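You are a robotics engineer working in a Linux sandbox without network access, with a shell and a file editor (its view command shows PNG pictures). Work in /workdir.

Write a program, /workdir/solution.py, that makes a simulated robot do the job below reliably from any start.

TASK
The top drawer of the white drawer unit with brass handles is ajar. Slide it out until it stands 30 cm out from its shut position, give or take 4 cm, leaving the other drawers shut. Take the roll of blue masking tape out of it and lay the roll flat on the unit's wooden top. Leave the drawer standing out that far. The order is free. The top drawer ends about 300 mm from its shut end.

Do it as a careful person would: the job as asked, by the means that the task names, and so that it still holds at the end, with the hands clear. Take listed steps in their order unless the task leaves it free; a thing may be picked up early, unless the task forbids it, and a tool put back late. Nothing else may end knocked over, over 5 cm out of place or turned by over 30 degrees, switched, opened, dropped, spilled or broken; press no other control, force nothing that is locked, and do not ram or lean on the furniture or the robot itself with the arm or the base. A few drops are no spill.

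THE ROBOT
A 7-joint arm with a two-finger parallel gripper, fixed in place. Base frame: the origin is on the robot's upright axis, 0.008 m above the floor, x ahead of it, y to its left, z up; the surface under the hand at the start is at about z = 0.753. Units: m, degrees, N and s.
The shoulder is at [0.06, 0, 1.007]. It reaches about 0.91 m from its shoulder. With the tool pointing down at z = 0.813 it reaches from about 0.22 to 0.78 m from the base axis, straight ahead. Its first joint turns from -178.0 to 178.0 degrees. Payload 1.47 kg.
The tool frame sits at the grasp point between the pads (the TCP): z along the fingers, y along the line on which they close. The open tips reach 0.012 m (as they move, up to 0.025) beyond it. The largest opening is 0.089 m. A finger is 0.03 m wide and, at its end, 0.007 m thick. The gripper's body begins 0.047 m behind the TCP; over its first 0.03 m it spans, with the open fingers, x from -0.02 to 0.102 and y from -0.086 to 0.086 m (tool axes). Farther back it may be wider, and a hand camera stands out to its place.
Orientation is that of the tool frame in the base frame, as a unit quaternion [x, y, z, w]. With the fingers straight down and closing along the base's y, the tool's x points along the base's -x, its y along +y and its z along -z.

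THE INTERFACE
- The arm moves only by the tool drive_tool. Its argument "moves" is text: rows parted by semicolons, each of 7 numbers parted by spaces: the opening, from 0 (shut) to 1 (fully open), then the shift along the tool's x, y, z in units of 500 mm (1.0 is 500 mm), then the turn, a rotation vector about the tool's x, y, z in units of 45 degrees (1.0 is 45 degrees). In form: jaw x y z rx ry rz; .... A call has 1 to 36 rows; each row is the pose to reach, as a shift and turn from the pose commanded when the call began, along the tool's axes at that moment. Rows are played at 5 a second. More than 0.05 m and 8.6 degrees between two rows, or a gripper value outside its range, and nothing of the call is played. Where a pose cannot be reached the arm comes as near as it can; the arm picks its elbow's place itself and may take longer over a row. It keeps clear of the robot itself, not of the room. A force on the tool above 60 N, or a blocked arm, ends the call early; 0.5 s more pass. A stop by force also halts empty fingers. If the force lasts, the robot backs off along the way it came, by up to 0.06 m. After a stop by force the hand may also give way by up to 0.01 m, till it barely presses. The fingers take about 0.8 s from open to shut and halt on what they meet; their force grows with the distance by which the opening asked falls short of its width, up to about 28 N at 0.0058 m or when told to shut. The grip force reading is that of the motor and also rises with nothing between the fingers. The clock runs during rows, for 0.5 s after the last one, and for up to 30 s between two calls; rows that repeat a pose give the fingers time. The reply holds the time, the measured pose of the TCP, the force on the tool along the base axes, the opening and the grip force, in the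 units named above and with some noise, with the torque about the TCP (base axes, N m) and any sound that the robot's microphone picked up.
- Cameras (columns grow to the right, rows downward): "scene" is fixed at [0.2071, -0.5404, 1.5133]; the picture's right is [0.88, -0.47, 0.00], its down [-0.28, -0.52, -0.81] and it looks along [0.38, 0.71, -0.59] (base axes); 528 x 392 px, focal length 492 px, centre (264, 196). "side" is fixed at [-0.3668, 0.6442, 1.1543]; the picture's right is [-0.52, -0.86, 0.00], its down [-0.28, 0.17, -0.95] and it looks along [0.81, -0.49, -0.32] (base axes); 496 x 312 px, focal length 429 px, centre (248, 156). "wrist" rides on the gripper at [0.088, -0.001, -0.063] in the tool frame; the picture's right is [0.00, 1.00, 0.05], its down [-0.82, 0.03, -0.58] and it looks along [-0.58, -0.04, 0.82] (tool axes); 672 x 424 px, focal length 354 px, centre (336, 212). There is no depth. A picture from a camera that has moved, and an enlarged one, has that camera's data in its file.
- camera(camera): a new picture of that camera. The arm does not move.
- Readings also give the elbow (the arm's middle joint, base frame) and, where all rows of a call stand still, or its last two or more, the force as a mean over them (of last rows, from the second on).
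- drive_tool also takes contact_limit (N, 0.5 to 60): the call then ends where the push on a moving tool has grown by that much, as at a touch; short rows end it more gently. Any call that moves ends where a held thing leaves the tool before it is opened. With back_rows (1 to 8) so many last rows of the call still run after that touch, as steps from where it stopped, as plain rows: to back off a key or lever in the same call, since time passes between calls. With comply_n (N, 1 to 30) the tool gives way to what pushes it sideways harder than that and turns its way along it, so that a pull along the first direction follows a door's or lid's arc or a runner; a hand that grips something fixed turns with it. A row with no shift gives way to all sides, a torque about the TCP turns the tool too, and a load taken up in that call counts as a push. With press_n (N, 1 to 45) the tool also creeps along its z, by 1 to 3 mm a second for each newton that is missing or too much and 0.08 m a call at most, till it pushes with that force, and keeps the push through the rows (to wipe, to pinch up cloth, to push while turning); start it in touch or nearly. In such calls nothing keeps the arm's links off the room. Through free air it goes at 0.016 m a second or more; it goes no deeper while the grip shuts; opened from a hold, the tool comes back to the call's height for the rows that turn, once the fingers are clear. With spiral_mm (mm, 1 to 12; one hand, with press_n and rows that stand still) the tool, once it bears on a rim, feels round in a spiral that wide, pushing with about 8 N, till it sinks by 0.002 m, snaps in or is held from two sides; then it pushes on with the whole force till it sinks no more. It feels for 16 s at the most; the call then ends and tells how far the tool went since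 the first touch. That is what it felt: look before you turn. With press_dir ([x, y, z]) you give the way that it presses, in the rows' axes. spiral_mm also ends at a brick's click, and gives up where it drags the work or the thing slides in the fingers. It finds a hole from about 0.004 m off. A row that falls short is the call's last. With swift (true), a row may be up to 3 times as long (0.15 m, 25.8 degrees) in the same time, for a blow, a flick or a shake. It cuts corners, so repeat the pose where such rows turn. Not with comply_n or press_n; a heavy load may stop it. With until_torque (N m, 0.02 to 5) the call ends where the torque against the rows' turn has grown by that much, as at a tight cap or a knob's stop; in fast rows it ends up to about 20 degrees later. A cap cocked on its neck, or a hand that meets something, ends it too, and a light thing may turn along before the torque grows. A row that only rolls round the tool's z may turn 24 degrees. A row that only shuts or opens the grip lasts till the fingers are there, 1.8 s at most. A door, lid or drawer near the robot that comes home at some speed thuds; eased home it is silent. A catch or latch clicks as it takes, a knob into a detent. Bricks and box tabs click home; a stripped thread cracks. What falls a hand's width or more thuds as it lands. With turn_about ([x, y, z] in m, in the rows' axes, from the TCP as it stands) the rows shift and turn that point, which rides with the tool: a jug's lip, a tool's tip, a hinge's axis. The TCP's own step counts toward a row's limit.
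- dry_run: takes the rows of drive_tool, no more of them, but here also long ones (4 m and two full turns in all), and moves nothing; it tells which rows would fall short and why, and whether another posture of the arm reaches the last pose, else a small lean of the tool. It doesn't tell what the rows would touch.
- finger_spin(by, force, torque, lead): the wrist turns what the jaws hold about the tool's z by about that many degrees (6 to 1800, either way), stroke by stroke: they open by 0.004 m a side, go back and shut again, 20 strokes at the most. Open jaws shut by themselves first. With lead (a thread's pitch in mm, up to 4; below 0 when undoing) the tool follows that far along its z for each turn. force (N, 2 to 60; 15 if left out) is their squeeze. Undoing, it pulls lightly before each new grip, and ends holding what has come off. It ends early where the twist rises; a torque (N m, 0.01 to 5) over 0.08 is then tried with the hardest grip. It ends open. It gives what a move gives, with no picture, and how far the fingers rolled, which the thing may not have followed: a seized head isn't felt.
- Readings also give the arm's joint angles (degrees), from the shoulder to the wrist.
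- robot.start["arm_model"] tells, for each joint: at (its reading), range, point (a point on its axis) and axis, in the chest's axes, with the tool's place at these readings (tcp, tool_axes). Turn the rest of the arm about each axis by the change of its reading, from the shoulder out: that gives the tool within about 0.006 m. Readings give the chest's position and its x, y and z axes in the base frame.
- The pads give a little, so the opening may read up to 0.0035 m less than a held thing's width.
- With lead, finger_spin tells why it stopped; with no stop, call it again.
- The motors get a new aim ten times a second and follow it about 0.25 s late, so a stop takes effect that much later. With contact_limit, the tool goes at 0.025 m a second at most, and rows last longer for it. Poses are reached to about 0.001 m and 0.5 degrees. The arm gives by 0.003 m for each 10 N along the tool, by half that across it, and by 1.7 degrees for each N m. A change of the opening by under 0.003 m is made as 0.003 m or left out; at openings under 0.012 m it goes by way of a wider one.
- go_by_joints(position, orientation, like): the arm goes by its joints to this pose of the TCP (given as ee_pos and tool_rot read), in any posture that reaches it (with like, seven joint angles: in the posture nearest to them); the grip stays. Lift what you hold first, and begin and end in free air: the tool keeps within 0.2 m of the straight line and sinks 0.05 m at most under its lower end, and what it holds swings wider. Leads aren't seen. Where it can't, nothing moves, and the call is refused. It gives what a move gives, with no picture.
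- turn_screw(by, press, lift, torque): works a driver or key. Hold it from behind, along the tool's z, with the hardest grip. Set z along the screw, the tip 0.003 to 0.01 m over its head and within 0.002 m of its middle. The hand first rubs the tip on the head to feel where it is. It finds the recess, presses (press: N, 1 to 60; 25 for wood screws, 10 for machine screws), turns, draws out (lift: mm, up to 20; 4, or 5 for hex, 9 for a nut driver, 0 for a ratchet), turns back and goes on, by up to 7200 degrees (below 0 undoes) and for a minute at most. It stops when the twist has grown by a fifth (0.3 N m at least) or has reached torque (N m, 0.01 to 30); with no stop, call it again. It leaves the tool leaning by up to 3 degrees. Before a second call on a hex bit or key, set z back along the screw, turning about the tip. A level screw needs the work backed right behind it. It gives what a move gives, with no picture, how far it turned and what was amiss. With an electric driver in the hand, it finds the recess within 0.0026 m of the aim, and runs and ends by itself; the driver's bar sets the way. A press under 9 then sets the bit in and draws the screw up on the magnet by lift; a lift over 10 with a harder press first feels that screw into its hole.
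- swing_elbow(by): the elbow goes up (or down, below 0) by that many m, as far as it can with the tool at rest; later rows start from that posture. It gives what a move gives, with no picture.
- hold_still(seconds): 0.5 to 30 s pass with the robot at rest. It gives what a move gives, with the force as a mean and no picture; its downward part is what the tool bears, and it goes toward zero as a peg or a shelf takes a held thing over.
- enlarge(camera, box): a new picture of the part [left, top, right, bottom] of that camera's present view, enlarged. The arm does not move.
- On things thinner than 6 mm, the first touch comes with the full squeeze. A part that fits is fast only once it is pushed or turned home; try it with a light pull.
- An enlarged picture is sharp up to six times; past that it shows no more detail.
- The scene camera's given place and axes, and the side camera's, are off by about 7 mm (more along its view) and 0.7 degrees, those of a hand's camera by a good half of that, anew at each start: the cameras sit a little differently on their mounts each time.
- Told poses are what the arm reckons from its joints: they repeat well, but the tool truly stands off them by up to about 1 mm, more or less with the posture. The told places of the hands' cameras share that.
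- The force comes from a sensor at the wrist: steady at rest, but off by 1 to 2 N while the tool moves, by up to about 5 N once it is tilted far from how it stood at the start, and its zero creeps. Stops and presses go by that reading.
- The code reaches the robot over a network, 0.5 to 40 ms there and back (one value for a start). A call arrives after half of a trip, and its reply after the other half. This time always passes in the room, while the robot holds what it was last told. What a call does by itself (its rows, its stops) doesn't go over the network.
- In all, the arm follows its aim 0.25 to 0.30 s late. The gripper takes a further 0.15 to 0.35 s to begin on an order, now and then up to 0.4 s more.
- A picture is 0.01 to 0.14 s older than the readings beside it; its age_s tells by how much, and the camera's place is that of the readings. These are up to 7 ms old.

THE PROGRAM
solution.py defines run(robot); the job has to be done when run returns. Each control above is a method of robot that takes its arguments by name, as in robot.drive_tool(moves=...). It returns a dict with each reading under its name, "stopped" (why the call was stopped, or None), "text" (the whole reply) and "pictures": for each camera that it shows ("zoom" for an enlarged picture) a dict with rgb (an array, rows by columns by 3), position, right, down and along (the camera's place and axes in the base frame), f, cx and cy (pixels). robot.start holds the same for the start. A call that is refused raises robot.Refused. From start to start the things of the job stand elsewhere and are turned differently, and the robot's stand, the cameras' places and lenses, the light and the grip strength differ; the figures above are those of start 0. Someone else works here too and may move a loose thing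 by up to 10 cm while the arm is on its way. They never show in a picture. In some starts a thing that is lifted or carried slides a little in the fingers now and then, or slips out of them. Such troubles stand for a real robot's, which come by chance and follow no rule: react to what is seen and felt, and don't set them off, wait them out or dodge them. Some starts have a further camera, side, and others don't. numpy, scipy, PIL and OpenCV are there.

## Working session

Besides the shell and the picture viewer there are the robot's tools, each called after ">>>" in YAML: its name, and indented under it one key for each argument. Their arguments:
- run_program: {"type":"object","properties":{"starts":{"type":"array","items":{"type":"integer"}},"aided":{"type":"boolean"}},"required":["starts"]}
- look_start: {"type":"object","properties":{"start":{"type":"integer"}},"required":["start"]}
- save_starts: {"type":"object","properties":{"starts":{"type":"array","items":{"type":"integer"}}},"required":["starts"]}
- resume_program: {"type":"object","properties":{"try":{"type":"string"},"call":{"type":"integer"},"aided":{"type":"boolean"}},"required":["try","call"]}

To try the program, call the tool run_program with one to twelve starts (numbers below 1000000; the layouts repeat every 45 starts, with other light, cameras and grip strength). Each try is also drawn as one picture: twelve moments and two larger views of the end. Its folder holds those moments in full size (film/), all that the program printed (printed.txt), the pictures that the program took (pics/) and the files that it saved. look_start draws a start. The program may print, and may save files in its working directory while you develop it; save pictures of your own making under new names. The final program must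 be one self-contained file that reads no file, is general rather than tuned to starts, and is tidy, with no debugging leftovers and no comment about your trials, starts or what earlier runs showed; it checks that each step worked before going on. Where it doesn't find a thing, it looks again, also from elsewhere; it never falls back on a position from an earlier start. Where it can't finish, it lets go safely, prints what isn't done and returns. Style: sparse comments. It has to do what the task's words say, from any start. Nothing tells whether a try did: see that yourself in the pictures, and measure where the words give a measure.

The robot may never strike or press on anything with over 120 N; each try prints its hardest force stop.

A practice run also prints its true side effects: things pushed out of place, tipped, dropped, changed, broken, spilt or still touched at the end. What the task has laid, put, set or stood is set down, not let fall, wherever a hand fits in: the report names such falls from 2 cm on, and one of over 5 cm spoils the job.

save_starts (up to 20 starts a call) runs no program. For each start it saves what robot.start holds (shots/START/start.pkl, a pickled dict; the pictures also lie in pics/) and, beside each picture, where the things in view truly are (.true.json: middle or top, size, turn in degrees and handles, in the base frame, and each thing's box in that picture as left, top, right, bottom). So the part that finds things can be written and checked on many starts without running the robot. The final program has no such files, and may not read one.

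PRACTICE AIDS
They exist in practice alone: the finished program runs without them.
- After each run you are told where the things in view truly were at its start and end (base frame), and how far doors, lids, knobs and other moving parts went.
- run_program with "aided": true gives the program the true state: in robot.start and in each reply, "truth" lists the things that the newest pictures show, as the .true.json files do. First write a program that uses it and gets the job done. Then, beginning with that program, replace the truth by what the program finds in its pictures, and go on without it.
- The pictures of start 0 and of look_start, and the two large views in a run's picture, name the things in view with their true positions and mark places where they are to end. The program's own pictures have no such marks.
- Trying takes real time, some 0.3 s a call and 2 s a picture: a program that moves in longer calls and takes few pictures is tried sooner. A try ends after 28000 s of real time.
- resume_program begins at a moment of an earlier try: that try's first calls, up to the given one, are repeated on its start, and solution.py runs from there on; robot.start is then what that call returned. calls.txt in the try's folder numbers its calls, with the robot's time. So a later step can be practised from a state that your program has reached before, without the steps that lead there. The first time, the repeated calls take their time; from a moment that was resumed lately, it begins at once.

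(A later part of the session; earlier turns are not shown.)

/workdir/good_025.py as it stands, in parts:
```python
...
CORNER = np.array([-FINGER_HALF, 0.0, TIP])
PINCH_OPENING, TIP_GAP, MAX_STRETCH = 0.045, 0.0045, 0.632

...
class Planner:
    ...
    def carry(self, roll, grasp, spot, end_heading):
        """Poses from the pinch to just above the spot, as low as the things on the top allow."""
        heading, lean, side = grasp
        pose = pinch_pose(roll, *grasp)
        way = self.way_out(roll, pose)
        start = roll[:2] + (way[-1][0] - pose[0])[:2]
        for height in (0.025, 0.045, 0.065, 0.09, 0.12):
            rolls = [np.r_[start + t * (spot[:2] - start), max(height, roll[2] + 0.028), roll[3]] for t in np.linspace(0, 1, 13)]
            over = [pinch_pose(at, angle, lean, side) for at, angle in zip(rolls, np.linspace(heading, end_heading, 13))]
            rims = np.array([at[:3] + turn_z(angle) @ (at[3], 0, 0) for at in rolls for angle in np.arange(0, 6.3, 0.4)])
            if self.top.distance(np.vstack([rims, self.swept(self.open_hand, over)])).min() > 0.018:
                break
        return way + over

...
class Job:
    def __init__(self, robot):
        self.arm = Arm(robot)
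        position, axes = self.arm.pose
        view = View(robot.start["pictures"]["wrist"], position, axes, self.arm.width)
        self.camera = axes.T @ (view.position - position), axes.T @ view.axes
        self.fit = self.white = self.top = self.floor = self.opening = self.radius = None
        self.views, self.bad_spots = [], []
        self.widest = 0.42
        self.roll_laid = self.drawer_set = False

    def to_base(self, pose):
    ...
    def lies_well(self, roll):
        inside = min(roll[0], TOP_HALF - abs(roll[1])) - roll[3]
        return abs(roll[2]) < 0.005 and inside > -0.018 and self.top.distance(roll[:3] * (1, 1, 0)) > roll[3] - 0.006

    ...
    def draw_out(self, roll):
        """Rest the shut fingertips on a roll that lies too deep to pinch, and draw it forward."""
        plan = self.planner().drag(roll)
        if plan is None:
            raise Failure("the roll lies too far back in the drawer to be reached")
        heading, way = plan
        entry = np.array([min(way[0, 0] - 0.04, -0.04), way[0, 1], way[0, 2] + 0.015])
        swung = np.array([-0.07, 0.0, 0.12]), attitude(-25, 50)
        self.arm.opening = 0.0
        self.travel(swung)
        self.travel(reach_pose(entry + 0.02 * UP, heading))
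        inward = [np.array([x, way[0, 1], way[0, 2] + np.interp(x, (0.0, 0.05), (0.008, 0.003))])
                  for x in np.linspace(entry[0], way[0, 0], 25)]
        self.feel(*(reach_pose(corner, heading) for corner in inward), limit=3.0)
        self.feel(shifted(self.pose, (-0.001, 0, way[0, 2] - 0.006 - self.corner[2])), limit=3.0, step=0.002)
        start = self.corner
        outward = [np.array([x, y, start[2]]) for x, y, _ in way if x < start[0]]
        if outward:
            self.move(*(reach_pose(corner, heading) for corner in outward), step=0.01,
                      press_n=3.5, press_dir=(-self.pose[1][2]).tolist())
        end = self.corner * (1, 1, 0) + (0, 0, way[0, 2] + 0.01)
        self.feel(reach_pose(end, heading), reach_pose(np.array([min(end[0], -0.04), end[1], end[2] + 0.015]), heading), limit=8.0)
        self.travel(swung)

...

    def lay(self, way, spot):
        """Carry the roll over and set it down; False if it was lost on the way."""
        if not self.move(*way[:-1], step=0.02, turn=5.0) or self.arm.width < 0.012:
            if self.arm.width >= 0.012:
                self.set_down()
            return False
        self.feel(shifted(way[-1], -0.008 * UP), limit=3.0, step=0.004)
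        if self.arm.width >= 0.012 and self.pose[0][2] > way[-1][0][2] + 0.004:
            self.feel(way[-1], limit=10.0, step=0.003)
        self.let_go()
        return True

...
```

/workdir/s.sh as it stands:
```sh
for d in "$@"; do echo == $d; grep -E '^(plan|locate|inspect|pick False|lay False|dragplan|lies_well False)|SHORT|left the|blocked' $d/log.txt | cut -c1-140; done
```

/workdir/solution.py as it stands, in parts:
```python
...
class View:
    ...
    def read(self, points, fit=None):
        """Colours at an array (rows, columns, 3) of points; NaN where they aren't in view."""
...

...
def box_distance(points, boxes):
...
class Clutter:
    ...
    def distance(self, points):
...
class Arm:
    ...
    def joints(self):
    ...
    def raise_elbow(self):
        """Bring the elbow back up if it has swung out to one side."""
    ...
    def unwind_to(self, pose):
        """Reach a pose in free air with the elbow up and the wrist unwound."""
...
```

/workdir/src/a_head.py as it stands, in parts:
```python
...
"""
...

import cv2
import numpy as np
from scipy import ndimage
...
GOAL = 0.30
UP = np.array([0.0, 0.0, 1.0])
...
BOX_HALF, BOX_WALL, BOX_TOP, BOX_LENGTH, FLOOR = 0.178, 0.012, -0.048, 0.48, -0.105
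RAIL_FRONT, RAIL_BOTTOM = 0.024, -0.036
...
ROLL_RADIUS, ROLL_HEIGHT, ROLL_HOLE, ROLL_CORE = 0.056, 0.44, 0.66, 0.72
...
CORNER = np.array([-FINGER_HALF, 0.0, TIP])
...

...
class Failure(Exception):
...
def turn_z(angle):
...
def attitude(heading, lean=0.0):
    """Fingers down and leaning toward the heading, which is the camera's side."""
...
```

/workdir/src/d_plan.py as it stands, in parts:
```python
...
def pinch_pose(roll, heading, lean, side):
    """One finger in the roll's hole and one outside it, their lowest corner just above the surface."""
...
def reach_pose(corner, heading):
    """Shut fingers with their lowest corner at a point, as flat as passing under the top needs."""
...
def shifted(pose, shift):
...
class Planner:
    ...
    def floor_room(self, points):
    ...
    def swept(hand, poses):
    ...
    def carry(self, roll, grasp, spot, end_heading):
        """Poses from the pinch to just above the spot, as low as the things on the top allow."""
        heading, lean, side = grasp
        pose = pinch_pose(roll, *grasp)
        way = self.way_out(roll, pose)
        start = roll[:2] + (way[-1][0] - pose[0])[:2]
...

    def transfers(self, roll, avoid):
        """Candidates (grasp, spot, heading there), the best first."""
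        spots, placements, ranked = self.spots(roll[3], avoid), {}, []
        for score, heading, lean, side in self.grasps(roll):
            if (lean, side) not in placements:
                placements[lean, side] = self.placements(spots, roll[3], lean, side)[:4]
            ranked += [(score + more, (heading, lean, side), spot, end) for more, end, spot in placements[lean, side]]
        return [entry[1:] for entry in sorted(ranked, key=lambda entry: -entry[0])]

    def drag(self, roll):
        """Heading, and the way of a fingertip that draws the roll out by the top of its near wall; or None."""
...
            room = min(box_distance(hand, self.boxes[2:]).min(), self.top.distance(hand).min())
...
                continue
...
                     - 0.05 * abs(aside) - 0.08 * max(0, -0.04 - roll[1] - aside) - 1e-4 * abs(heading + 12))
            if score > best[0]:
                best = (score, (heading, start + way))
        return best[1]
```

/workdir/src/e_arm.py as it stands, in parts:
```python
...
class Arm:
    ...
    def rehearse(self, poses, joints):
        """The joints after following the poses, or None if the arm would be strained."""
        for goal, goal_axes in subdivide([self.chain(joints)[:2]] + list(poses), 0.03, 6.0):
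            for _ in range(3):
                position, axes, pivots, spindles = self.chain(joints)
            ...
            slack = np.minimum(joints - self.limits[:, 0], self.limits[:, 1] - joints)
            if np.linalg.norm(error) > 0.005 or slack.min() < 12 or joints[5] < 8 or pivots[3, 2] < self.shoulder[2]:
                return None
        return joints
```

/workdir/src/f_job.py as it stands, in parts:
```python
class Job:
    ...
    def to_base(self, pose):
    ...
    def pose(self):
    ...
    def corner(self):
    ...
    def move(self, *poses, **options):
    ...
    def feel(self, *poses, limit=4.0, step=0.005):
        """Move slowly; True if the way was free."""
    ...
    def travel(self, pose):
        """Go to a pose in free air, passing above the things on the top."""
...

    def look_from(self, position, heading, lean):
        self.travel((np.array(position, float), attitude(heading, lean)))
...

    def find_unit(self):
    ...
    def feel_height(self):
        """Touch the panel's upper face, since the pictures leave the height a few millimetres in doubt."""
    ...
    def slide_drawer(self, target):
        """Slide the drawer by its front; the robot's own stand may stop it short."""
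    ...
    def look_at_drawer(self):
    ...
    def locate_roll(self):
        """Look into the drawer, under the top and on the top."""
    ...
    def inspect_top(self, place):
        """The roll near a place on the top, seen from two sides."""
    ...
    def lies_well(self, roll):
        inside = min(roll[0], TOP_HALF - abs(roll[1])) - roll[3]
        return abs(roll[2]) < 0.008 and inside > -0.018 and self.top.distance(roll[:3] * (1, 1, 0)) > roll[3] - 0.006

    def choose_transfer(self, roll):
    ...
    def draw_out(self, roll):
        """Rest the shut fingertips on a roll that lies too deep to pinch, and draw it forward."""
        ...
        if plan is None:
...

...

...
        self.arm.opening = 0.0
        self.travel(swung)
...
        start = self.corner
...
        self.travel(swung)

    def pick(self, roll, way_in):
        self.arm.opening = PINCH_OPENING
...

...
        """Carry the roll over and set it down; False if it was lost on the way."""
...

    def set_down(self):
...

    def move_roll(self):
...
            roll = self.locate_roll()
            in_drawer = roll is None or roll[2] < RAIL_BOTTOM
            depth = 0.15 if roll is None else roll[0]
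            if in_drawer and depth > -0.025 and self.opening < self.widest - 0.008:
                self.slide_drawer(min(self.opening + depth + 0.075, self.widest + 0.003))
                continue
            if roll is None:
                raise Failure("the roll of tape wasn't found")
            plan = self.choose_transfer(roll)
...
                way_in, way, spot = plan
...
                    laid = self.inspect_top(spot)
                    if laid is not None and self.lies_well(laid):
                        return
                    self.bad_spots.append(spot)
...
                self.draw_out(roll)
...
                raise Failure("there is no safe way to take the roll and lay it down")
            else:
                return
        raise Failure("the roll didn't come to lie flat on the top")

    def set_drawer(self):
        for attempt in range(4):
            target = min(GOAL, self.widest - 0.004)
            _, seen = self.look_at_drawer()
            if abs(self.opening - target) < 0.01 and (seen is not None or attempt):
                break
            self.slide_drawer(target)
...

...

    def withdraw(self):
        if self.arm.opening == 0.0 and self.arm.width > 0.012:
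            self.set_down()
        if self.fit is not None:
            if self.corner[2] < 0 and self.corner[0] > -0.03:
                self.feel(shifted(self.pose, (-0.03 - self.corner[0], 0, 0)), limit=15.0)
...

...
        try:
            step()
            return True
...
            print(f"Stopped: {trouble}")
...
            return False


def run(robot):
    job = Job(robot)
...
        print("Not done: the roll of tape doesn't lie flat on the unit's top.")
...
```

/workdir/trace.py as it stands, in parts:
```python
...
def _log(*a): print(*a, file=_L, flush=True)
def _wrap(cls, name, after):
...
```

```bash
cd /workdir && python3 - <<'E'
p='src/d_plan.py'; s=open(p).read()
a=s.index("        for height in (0.025, 0.045"); b=s.index("    def transfers")
s=s[:a]+'''        rim = np.array([turn_z(angle) @ (roll[3], 0, 0) for angle in np.arange(0, 6.3, 0.3)])
        levels = np.arange(max(0.025, roll[2] + 0.028), 0.125, 0.01)
        over, heights = [], []
        for (x, y), angle in zip(np.linspace(start, spot[:2], 13), np.linspace(heading, end_heading, 13)):
            over.append(pinch_pose(np.array([x, y, 0, roll[3]]), angle, lean, side))
            points = np.vstack([rim + (x, y, 0), rim / 2 + (x, y, 0), self.swept(self.open_hand, over[-1:])])
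            clear = self.top.distance(points + levels[:, None, None] * UP).min(axis=1).clip(None, 0.02)
            heights.append(levels[clear.argmax()])
        return way + [shifted(pose, height * UP) for pose, height in zip(over, ndimage.maximum_filter1d(heights, 3))]

'''+s[b:]
s=s.replace("levels = np.arange(max(0.025, roll[2] + 0.028), 0.125, 0.01)","levels = max(0.025, roll[2] + 0.028) + np.arange(0, 0.1, 0.01)")
a=s.index("    def drag(self")
s=s[:a]+'''    def drag(self, roll):
        """Heading, and the way of a fingertip that draws the roll out by the top of its near wall; or None."""
        best, edge = (-np.inf, None), roll[0] - roll[3]
        for heading, length, aside in itertools.product((-25, -20, -15, -10, -5, -2, 5), (0.02, 0.04, 0.06, 0.08, 0.1),
                                                        (0.0, 0.02, -0.02, 0.04, -0.04, 0.06)):
            reach = UNDER_TOP - 0.052 * abs(np.sin(np.radians(heading)))
            start = np.array([np.clip(reach, edge + 0.005, edge + 0.01), roll[1], roll[2] + ROLL_HEIGHT * roll[3]])
            way = np.linspace(0, 1, 25)[:, None] * (-length, aside, 0)
            hand = self.swept(self.shut_hand, [reach_pose(corner, heading) for corner in start + way[::4]])
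            room = min(box_distance(hand, self.boxes[2:]).min(), self.top.distance(hand).min())
            if edge > reach + 0.012 or room < 0.001 or abs(roll[1] + aside) + roll[3] > BOX_HALF + 0.005:
                continue
            gap = self.floor_room(roll[:3] + way[6:]) - roll[3]
            score = (3 * min(reach - edge, 0.008) + min(room, 0.008) + min(self.floor_room(hand), 0.004)
                     + 0.3 * min(gap, 0.01) + min(gap, 0) - 0.1 * abs(roll[0] - length + 0.04)
                     - 0.05 * abs(aside) - 0.08 * max(0, -0.04 - roll[1] - aside) - 1e-4 * abs(heading + 12))
            if score > best[0]:
                best = (score, (heading, start + way))
        return best[1]


'''
open(p,'w').write(s)
p='src/a_head.py'; s=open(p).read()
s=s.replace("import cv2\n","import itertools\n\nimport cv2\n")
s=s.replace("PINCH_OPENING, TIP_GAP, MAX_STRETCH = 0.045, 0.0045, 0.632","PINCH_OPENING, TIP_GAP, MAX_STRETCH, UNDER_TOP = 0.045, 0.0045, 0.632, 0.078")
open(p,'w').write(s)

p='src/f_job.py'; s=open(p).read()
s=s.replace("return abs(roll[2]) < 0.005 and","return abs(roll[2]) < 0.008 and")
a=s.index("        self.feel(*(reach_pose(corner, heading) for corner in inward)"); b=s.index("    def pick(")
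s=s[:a]+'''        if not self.feel(*(reach_pose(corner, heading) for corner in inward), limit=3.0):
            self.move(shifted(self.pose, (-0.001, 0, 0)))
        unloaded = self.arm.reply["force"][2]
        resting = not self.feel(shifted(self.pose, (way[0, 2] - 0.006 - self.corner[2]) * UP), limit=3.0, step=0.002)
        start = self.corner
        if resting and start[0] > way[0, 0] - 0.02:
            outward = [reach_pose(corner, heading) for corner in way + start - way[0]]
            self.move(*outward[:1] * 6, *outward, step=0.01,
                      press_n=float(max(4.0 + unloaded, 1.0)), press_dir=(-self.pose[1][2]).tolist())
        end = np.r_[self.corner[:2], way[0, 2]]
        self.feel(*(reach_pose(corner, heading) for corner in hover(end)[::-1]), limit=8.0)
        self.travel(swung)

'''+s[b:]
a=s.index("        entry = np.array([min(way[0, 0]"); b=s.index("        if not self.feel(*(reach_pose(corner, heading) for corner in inward)")
s=s[:a]+'''
        def hover(corner):
            return [np.array([x, corner[1], corner[2] + np.interp(x, (0.0, 0.05), (0.008, 0.003))])
                    for x in np.linspace(min(corner[0] - 0.01, -0.04), corner[0], 25)]

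        inward, swung = hover(way[0]), (np.array([-0.07, 0.0, 0.12]), attitude(-25, 50))
        self.arm.opening = 0.0
        self.travel(swung)
        self.travel(reach_pose(inward[0] + 0.025 * UP, heading))
'''+s[b:]

a=s.index("    def move_roll("); b=s.index("    def set_drawer(")
s=s[:a]+'''    def move_roll(self):
        last_drag, futile = np.full(2, np.inf), 0
        for _ in range(20):
            roll = self.locate_roll()
            in_drawer = roll is None or roll[2] < RAIL_BOTTOM
            depth = 0.15 if roll is None else roll[0]
            if in_drawer and depth > -0.025 and self.opening < self.widest - 0.008:
                self.slide_drawer(min(self.opening + depth + 0.075, self.widest + 0.003))
                continue
            if roll is None:
                raise Failure("the roll of tape wasn't found")
            plan = self.choose_transfer(roll)
            if plan is not None:
                way_in, way, spot = plan
                if self.pick(roll, way_in) and self.lay(way):
                    laid = self.inspect_top(spot)
                    if laid is not None and self.lies_well(laid):
                        return
                    self.bad_spots.append(spot)
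            elif in_drawer and depth > -0.07:
                futile += np.linalg.norm(roll[:2] - last_drag) < 0.004
                if futile > 2:
                    raise Failure("the roll didn't follow the fingertips")
                last_drag = roll[:2]
                self.draw_out(roll)
            elif in_drawer or not self.lies_well(roll):
                raise Failure("there is no safe way to take the roll and lay it down")
            else:
                return
        raise Failure("the roll didn't come to lie flat on the top")

'''+s[b:]
s=s.replace("def lay(self, way, spot):","def lay(self, way):")
s=s.replace("        self.roll_laid = self.drawer_set = False\n","")
a=s.index("    def set_drawer(")
s=s[:a]+'''    def set_drawer(self):
        for attempt in range(4):
            target = min(GOAL, self.widest - 0.004)
            _, seen = self.look_at_drawer()
            if abs(self.opening - target) < 0.01 and (seen is not None or attempt):
                break
            self.slide_drawer(target)
        if abs(self.opening - GOAL) > 0.037:
            raise Failure(f"the drawer stands {100 * self.opening:.0f} cm out")

    def open_drawer(self):
        self.find_unit()
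        self.feel_height()
        self.slide_drawer(GOAL)

    def withdraw(self):
        if self.arm.opening == 0.0 and self.arm.width > 0.012:
            self.set_down()
        if self.fit is not None:
            if self.corner[2] < 0 and self.corner[0] > -0.03:
                self.feel(shifted(self.pose, (-0.03 - self.corner[0], 0, 0)), limit=15.0)
            self.feel(shifted(self.pose, max(0.0, 0.2 - self.pose[0][2]) * UP), limit=15.0)

    def attempt(self, step):
        try:
            step()
            return True
        except (Failure, self.arm.robot.Refused) as trouble:
            print(f"Stopped: {trouble}")
            if step != self.withdraw:
                self.attempt(self.withdraw)
            return False


def run(robot):
    job = Job(robot)
    opened = job.attempt(job.open_drawer)
    roll_laid = opened and job.attempt(job.move_roll)
    drawer_set = opened and job.attempt(job.set_drawer)
    if not roll_laid:
        print("Not done: the roll of tape doesn't lie flat on the unit's top.")
    if not drawer_set:
        print("Not done: the top drawer doesn't stand 30 cm out.")
    if roll_laid and drawer_set:
        print(f"Done: the roll lies on the top and the drawer stands {100 * job.opening:.0f} cm out.")
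'''
open(p,'w').write(s)
E
cat src/*.py trace.py > solution.py; sed -n '/def draw_out/,/def move_roll/p' src/f_job.py; OMP_NUM_THREADS=1 python3 t21.py 025_start9 025_start19
sed -i 's/joints\[5\] < 8 /joints[5] < -25 /' src/e_arm.py; OMP_NUM_THREADS=1 python3 t21.py 025_start13 025_start19; sed -i 's/joints\[5\] < -25 /joints[5] < 8 /' src/e_arm.py
```

```text
    def draw_out(self, roll):
        """Rest the shut fingertips on a roll that lies too deep to pinch, and draw it forward."""
        plan = self.planner().drag(roll)
        if plan is None:
            raise Failure("the roll lies too far back in the drawer to be reached")
        heading, way = plan

        def hover(corner):
            return [np.array([x, corner[1], corner[2] + np.interp(x, (0.0, 0.05), (0.008, 0.003))])
                    for x in np.linspace(min(corner[0] - 0.01, -0.04), corner[0], 25)]

        inward, swung = hover(way[0]), (np.array([-0.07, 0.0, 0.12]), attitude(-25, 50))
        self.arm.opening = 0.0
        self.travel(swung)
        self.travel(reach_pose(inward[0] + 0.025 * UP, heading))
        if not self.feel(*(reach_pose(corner, heading) for corner in inward), limit=3.0):
            self.move(shifted(self.pose, (-0.001, 0, 0)))
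        unloaded = self.arm.reply["force"][2]
        resting = not self.feel(shifted(self.pose, (way[0, 2] - 0.006 - self.corner[2]) * UP), limit=3.0, step=0.002)
        start = self.corner
        if resting and start[0] > way[0, 0] - 0.02:
            outward = [reach_pose(corner, heading) for corner in way + start - way[0]]
            self.move(*outward[:1] * 6, *outward, step=0.01,
                      press_n=float(max(4.0 + unloaded, 1.0)), press_dir=(-self.pose[1][2]).tolist())
        end = np.r_[self.corner[:2], way[0, 2]]
        self.feel(*(reach_pose(corner, heading) for corner in hover(end)[::-1]), limit=8.0)
        self.travel(swung)

    def pick(self, roll, way_in):
        self.arm.opening = PINCH_OPENING
        self.travel(shifted(way_in[0], 0.04 * UP))
        again, _ = find_roll([self.arm.look()], self.fit, self.white, self.opening, roll[2], roll[3])
        if again is None or np.linalg.norm(again[:2] - roll[:2]) > 0.008:
            return False
        self.feel(*way_in)
        if np.linalg.norm(self.pose[0] - way_in[-1][0]) < 0.008:
            self.arm.grip(0.0)
            if 0.014 < self.arm.width < 0.036:
                return True
            self.arm.grip(PINCH_OPENING)
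        self.feel(shifted(self.pose, (way_in[0][0][2] - self.pose[0][2]) * UP), limit=8.0)
        self.feel(way_in[0], limit=15.0)
        return False

    def lay(self, way):
        """Carry the roll over and set it down; False if it was lost on the way."""
        if not self.move(*way[:-1], step=0.02, turn=5.0) or self.arm.width < 0.012:
            if self.arm.width >= 0.012:
                self.set_down()
            return False
        self.feel(shifted(way[-1], -0.008 * UP), limit=3.0, step=0.004)
        if self.arm.width >= 0.012 and self.pose[0][2] > way[-1][0][2] + 0.004:
            self.feel(way[-1], limit=10.0, step=0.003)
        self.let_go()
        return True

    def set_down(self):
        self.feel(shifted(self.pose, (FLOOR - self.corner[2]) * UP))
        self.let_go()

    def let_go(self):
        self.arm.grip(max(self.arm.width + 0.016, 0.04))
        self.feel(shifted(self.pose, -0.045 * self.pose[1][:, 2]), limit=15.0)

    def move_roll(self):
025_start9
 0.130   d  -2   d  -2   d  -2   d  -2   d  -2
 0.080   d   5   d -10   d -10   d -20   d -20
 0.040   d  -5   d -10   d -10   d -15   d  -5
 0.015    0/45  -10/45    0/45   d -10   d -10
-0.020   10/35   30/35   20/35    0/35  -20/45
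-0.080  100/20   90/20   10/20   70/20   60/20
-0.215  100/20  100/20   80/20   70/20  -40/20
 025_start19
 0.130   d  -2   d  -2   d  -2   d  -2   d  -2
 0.080   d   5   d -10   d -10   d -10   d -10
 0.040   d  -5   d -10   d -10   d -10   d -10
 0.015    0/45   10/45    0/45   d -10   d -10
-0.020   10/35   10/35   10/35    0/35    0/35
-0.080   80/20   80/20   70/20   60/20   50/20
-0.215  160/20  -50/20  -40/20  -40/20  -40/20

025_start13
 0.130   d  -2   d  -2   d  -2   d  -2   d  -2
 0.080   d   5   d -10   d -10   d -10   d -10
 0.040   d  -5   d -10   d -10   d -10   d -10
 0.015   d  -5   d -10   d -10   d -10   d -10
-0.020    0/20   20/20   10/20   30/20   d -10
-0.080   70/20   40/20   40/20   30/20   80/20
-0.215   70/20   70/20  -40/20   90/20  100/20
 025_start19
 0.130   d  -2   d  -2   d  -2   d  -2   d  -2
 0.080   d   5   d -10   d -10   d -10   d -10
 0.040   d  -5   d -10   d -10   d -10   d -10
 0.015    0/45   10/45    0/45    0/45   d -10
-0.020   10/35   30/35   20/35   10/35    0/35
-0.080   70/20   40/20   30/20   30/20   20/20
-0.215  160/20  -50/20  -40/20  -40/20  -40/20
```

```bash
cd /workdir && grep -B3 -A6 '^plan' runs/025_start19/log.txt | grep '^    ' | cut -c1-100 | head -24; python3 - <<'E'
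import re,glob,numpy as np
for f in sorted(glob.glob('/workdir/runs/02[35]*/log.txt')):
    q=np.array([[int(v) for v in m.split()] for m in re.findall(r'miss \d+ \[(.*?)\]',open(f).read())])
    print(f[14:26],q.min(0),q.max(0))
E
```

```text
    87.6 [-0.151 -0.     0.12 ] miss 1 [-48  -6  34 133   4  51 -48] F [-0.8, 0.4, -0.5] w 0.0397   
    93.8 [-0.07   0.001  0.119] miss 1 [-99 -50  93 140   7  20  70] F [-0.5, 0.0, 0.0] w 0.0   
    98.7 [-0.055 -0.01  -0.016] miss 1 [-138  -38  124  131 -111   11  168] F [-0.4, 0.3, -0.1] w 0.
    107.4 [-0.016 -0.009 -0.045] miss 1 [-159  -38  142  124 -114   18  164] F [-0.2, 0.3, 0.2] w 0.
    109.3 [-0.016 -0.009 -0.052] miss 6 [-159  -39  143  123 -115   18  166] F [0.1, 0.4, 0.3] w 0.0
    114.7 [-0.073 -0.009 -0.051] miss 1 [-152  -34  142  132 -114   23  168] F [0.8, -0.4, 2.8] w 0.
    134.2 [-0.15 -0.    0.12] miss 0 [-149    6  136  132   -5   52  -41] F [-0.1, 0.4, 0.4] w 0.0  
    140.3 [-0.07  0.    0.12] miss 0 [-141   -4  137  135  -70   46  123] F [0.0, 0.3, -0.1] w 0.0  
    142.4 [-0.112 -0.01  -0.017] miss 1 [-147  -22  142  142 -106   29  159] F [-0.3, 0.3, -0.3] w 0
    149.0 [-0.072 -0.009 -0.043] miss 1 [-153  -31  143  133 -113   24  166] F [-0.3, 0.3, -0.3] w 0
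    151.2 [-0.073 -0.009 -0.057] miss 0 [-154  -34  144  132 -115   24  170] F [-0.3, 0.1, 0.0] w 0.
    156.6 [-0.107 -0.009 -0.078] miss 21 [-150  -36  146  135 -114   27  174] F [1.5, -1.3, 2.8] w 0
    177.5 [-0.15  -0.001  0.12 ] miss 1 [-144    7  130  133   -6   52  -40] F [-0.6, -0.5, -0.6] w 
    183.0 [-0.07   0.001  0.12 ] miss 1 [-141   -5  137  135  -70   46  123] F [0.2, 0.1, -0.4] w 0.
    185.2 [-0.079 -0.102 -0.017] miss 0 [-154  -21  134  144 -133   25  175] F [0.1, 0.3, -0.1] w 0.
    191.8 [-0.04  -0.102 -0.044] miss 1 [-172  -28  149  136 -136   26  176] F [-0.1, 0.1, -0.1] w 0
    193.8 [-0.039 -0.101 -0.052] miss 6 [-175  -28  152  136 -136   27  176] F [-0.4, 0.0, -0.1] w 0
    199.1 [-0.074 -0.042 -0.052] miss 0 [-165  -28  153  137 -121   30  170] F [-0.2, -0.5, 4.9] w 0
    219.1 [-0.149 -0.     0.12 ] miss 1 [-148    6  134  132   -5   52  -42] F [-0.5, 0.4, -0.2] w 0
    225.1 [-0.071 -0.     0.119] miss 1 [-142   -5  138  135  -70   47  123] F [-0.2, 0.2, -0.3] w 0
    227.3 [-0.113 -0.042 -0.016] miss 1 [-148  -19  139  146 -114   29  163] F [-0.2, 0.4, 0.0] w 0.
    233.8 [-0.075 -0.042 -0.043] miss 1 [-155  -30  142  137 -121   24  171] F [-0.5, 0.7, -0.1] w 0
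    235.6 [-0.075 -0.041 -0.052] miss 6 [-155  -31  143  136 -122   24  173] F [-0.3, 0.2, 0.2] w 0.
    241.0 [-0.109 -0.001 -0.051] miss 0 [-147  -31  143  137 -108   27  167] F [-0.2, -0.4, 2.6] w 0
023_start0/l [-158  -68   -3   45 -116    8  -74] [ 15  51 171 150  25  76 175]
023_start12/ [-56 -53  -4  82 -95  11 -91] [-18  50  44 157  38  61 112]
023_start17/ [-171  -23  -16   50 -111   22  -93] [  3  70 157 160  23  62 154]
023_start3/l [-42 -36  26  97 -43  29 -86] [ 18  35 120 149  37  67  56]
023_start6/l [-12 -35 -24  92 -70  18 -73] [ 66  40  53 149  31  58 147]
023_start7/l [ -56  -53  -12   71  -25    8 -133] [ -9  50  42 164 103  62  40]
025_start13/ [ -82  -58  -44   62 -125   10 -101] [ 34  56  87 163  26  68 156]
025_start19/ [-175  -52   -4   89 -136   11 -134] [-20  60 153 158  77  73 176]
025_start20/ [-119  -46  -48   86 -138   19  -88] [ 88  51 154 159  25  60 168]
025_start3/l [ -82  -36  -50   62 -137   21  -85] [106  62 147 149  33  86 163]
025_start6/l [ -12  -35  -24   93 -101   14  -82] [ 60  40  54 153  32  58 145]
025_start9/l [ -50  -44  -67   99 -124   11  -90] [ 98  53 117 152  39  89 162]
```

```bash
cd /workdir && python3 - <<'E'
p='src/f_job.py'; s=open(p).read()
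s=s.replace('''    def look_from(self''','''    def unwind(self):
        """Turn the shoulder back once it has wound up toward its stop."""
        if abs(self.arm.joints[0]) > 120:
            pose = np.array([-0.06, -0.06, 0.25]), attitude(50, 10)
            self.travel(pose)
            if not self.arm.unwind_to(self.to_base(pose)):
                raise Failure("the arm met something on its way")
            self.arm.raise_elbow()

    def look_from(self''')
s=s.replace('''            plan = self.choose_transfer(roll)
''','''            self.unwind()
            plan = self.choose_transfer(roll)
''')
open(p,'w').write(s)
s=open('trace.py').read()
s+='''
_wrap(Arm, 'unwind_to', lambda s, a, k, r, t: _log('unwound', r, s.joints, s.reply['elbow']))
'''
open('trace.py','w').write(s)
E
cat src/*.py trace.py > solution.py; sed -i 's/\^(plan|/^(unwound|plan|/' s.sh; python3 -c "import ast;ast.parse(open('solution.py').read())"
```

```text
(no output)
```

>>> run_program:
  starts: [19,54]

```text
start 19: the program ran to its end; ended at 196 s after 100 calls; force stops 0; side effects: none; picture: runs/026_start19/film.png
truly, at the start (base frame, m): top drawer middle [0.677, -0.328, 0.691], slid to 0.06 (shut 0.0, open 0.475); top of the drawer unit top [0.765, -0.427, 0.785], turned -138.0 degrees; kitchen scale tare button middle [0.53, -0.41, 0.804], slid to -0.0 (shut 0.0, open 0.002); kitchen scale middle [0.632, -0.405, 0.794], turned -120.0 degrees; turntable switch middle [0.294, -0.522, 0.786], turned to -7.0 degrees (shut -7.0, open 7.0); weighing cup middle [0.749, -0.214, 0.81], turned -138.0 degrees; turntable platter middle [0.365, -0.603, 0.802], turned to 0.0 degrees (shut 0.0, open 360.0); display turntable middle [0.363, -0.6, 0.782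], turned -138.0 degrees
truly, at the end (base frame, m): top drawer middle [0.518, -0.15, 0.691], slid to 0.299 (shut 0.0, open 0.475); masking tape middle [0.65, -0.231, 0.798], turned -179.0 degrees; top of the drawer unit top [0.765, -0.427, 0.785], turned -138.0 degrees; clothes peg's jaw middle [0.433, -0.215, 0.689], turned to -0.0 degrees (shut 0.0, open 14.0); clothes peg's jaw middle [0.452, -0.236, 0.689], turned to -0.0 degrees (shut 0.0, open 14.0); clothes peg middle [0.437, -0.21, 0.682], turned -133.0 degrees; weighing cup middle [0.749, -0.214, 0.81], turned -138.0 degrees; clothes peg's jaw middle [0.473, -0.26, 0.689], turned to -0.0 degrees (shut 0.0, open 14.0); pencil middle [0.679, -0.102, 0.683], turned -43.0 degrees; kitchen scale tare button middle [0.53, -0.41, 0.804], slid to -0.0 (shut 0.0, open 0.002); ruler middle [0.672, -0.174, 0.68], turned -41.0 degrees; kitchen scale middle [0.632, -0.405, 0.794], turned -120.0 degrees
truly, parts that move: top drawer slides from 0 (shut) to 475 (open) mm: 60 at the start, 59.3 to 374.6 on the way, 299 at the end; kitchen scale tare button slides from 0 (shut) to 2 (open) mm: -0 at the start, -0 to -0 on the way, -0 at the end; turntable switch turns from -7 (shut) to 7 (open) degrees: -7 at the start, -7 to -7 on the way, -7 at the end; turntable platter turns from 0 (shut) to 360 (open) degrees: 0 at the start, 0 to 0 on the way, 0 at the end; dial turns from 0 (shut) to 355 (open) degrees: 0 at the start, 0 to 0 on the way, 0 at the end; curing box lid turns from 0 (shut) to 105 (open) degrees: -0 at the start, -0 to -0 on the way, -0 at the end; clothes peg's jaw turns from 0 (shut) to 14 (open) degrees: -0 at the start, -0 to -0 on the way, -0 at the end; clothes peg's jaw turns from 0 (shut)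 to 14 (open) degrees: -0 at the start, -0 to -0 on the way, -0 at the end
Done: the roll lies on the top and the drawer stands 30 cm out.

start 54: the program ran to its end; ended at 360 s after 151 calls; force stops 0; side effects: none; picture: runs/026_start54/film.png
truly, at the start (base frame, m): top drawer middle [0.671, 0.245, 0.684], slid to 0.06 (shut 0.0, open 0.475); top of the drawer unit top [0.803, 0.236, 0.777], turned -94.0 degrees; kitchen scale middle [0.632, 0.197, 0.786], turned -58.0 degrees; kitchen scale tare button middle [0.588, 0.105, 0.796], slid to -0.0 (shut 0.0, open 0.002); weighing cup middle [0.642, 0.377, 0.802], turned -94.0 degrees; model grit tub lid middle [0.811, 0.354, 0.832], turned -117.0 degrees; model grit tub middle [0.814, 0.353, 0.805], turned -117.0 degrees; teaspoon middle [0.825, 0.177, 0.784], turned -68.0 degrees
truly, at the end (base frame, m): top drawer middle [0.428, 0.261, 0.684], slid to 0.3028 (shut 0.0, open 0.475); masking tape middle [0.768, 0.079, 0.79], turned 37.0 degrees; top of the drawer unit top [0.803, 0.236, 0.777], turned -94.0 degrees; clothes peg's jaw middle [0.429, 0.154, 0.682], turned to -0.0 degrees (shut 0.0, open 14.0); pencil middle [0.47, 0.378, 0.675], turned -14.0 degrees; kitchen scale tare button middle [0.588, 0.105, 0.796], slid to -0.0 (shut 0.0, open 0.002); kitchen scale middle [0.632, 0.197, 0.786], turned -58.0 degrees; weighing cup middle [0.642, 0.377, 0.802], turned -94.0 degrees; clothes peg middle [0.429, 0.161, 0.675], turned -89.0 degrees; clothes peg's jaw middle [0.458, 0.152, 0.682], turned to -0.0 degrees (shut 0.0, open 14.0); clothes peg's jaw middle [0.486, 0.15, 0.682], turned to -0.0 degrees (shut 0.0, open 14.0); ruler middle [0.562, 0.317, 0.673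], turned 25.0 degrees
truly, parts that move: top drawer slides from 0 (shut) to 475 (open) mm: 60 at the start, 60 to 345.6 on the way, 302.8 at the end; kitchen scale tare button slides from 0 (shut) to 2 (open) mm: -0 at the start, -0 to -0 on the way, -0 at the end; dial turns from 0 (shut) to 355 (open) degrees: 0 at the start, 0 to 0 on the way, 0 at the end; curing box lid turns from 0 (shut) to 105 (open) degrees: -0 at the start, -0 to -0 on the way, -0 at the end; turntable platter turns from 0 (shut) to 360 (open) degrees: 0 at the start, 0 to 0 on the way, 0 at the end; clothes peg's jaw turns from 0 (shut) to 14 (open) degrees: -0 at the start, -0 to -0 on the way, -0 at the end; clothes peg's jaw turns from 0 (shut) to 14 (open) degrees: -0 at the start, -0 to -0 on the way, -0 at the end; clothes peg's jaw turns from 0 (shut) to 14 (open) degrees: -0 at the start, -0 to -0 on the way, -0 at the end
Done: the roll lies on the top and the drawer stands 30 cm out.
```

```bash
cd /workdir && sh s.sh runs/026_*
```

```text
== runs/026_start19
unwound True [-19.9 -52.2  -3.5 145.   -5.7  45.    4.2] [-0.1279, 0.0651, 1.2279]
locate_roll [ 0.109 -0.01  -0.105  0.054] opening 0.299 
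locate_roll [ 0.043 -0.01  -0.105  0.059] opening 0.373 
plan None 0.4s
dragplan (-10, array([-0.005, -0.01 , -0.079]), array([-0.085, -0.01 , -0.079]))
locate_roll [-0.037 -0.009 -0.105  0.059] opening 0.373 
unwound True [ -1.3  -8.8 -24.9 117.    0.7  62.1 -28.2] [0.0608, -0.0219, 1.3041]
plan ((60, 20), (30, 20), array([0.064, 0.048, 0.   , 0.059]), 'h 0.085') 0.9s
inspect_top [0.069 0.046 0.005 0.059] opening 0.373 
== runs/026_start54
unwound True [ -5.  -55.5  19.  143.1  31.3  51.5 -24.1] [-0.1511, 0.0361, 1.214]
locate_roll [ 0.157 -0.028 -0.105  0.054] opening 0.300 
locate_roll [ 0.111 -0.028 -0.105  0.054] opening 0.345 
plan None 0.4s
dragplan (-15, array([ 0.065, -0.028, -0.081]), array([-0.035, -0.028, -0.081]))
locate_roll [ 0.024 -0.029 -0.105  0.056] opening 0.345 
plan None 0.4s
dragplan (-10, array([-0.022, -0.029, -0.08 ]), array([-0.042, -0.029, -0.08 ]))
locate_roll [ 0.005 -0.029 -0.105  0.056] opening 0.345 
plan ((-20, 45), (0, 45), array([ 0.268, -0.156,  0.   ,  0.056]), 'h 0.045') 0.9s
pick False opening 0.345 
locate_roll [ 0.032 -0.118 -0.105  0.056] opening 0.345 
plan None 0.4s
dragplan (-5, array([-0.014, -0.118, -0.081]), array([-0.034, -0.058, -0.081]))
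locate_roll [ 0.011 -0.056 -0.105  0.056] opening 0.345 
plan None 0.4s
dragplan (-10, array([-0.035, -0.056, -0.08 ]), array([-0.055, -0.036, -0.08 ]))
locate_roll [-0.007 -0.036 -0.105  0.056] opening 0.345 
plan ((-10, 45), (-15, 45), array([ 0.268, -0.156,  0.   ,  0.056]), 'h 0.045') 1.4s
inspect_top [ 0.267 -0.159  0.002  0.056] opening 0.345 
```

```bash
cd /workdir && cp solution.py good_026.py; sed -i 's/unwound|//' s.sh
```

```text
(no output)
```

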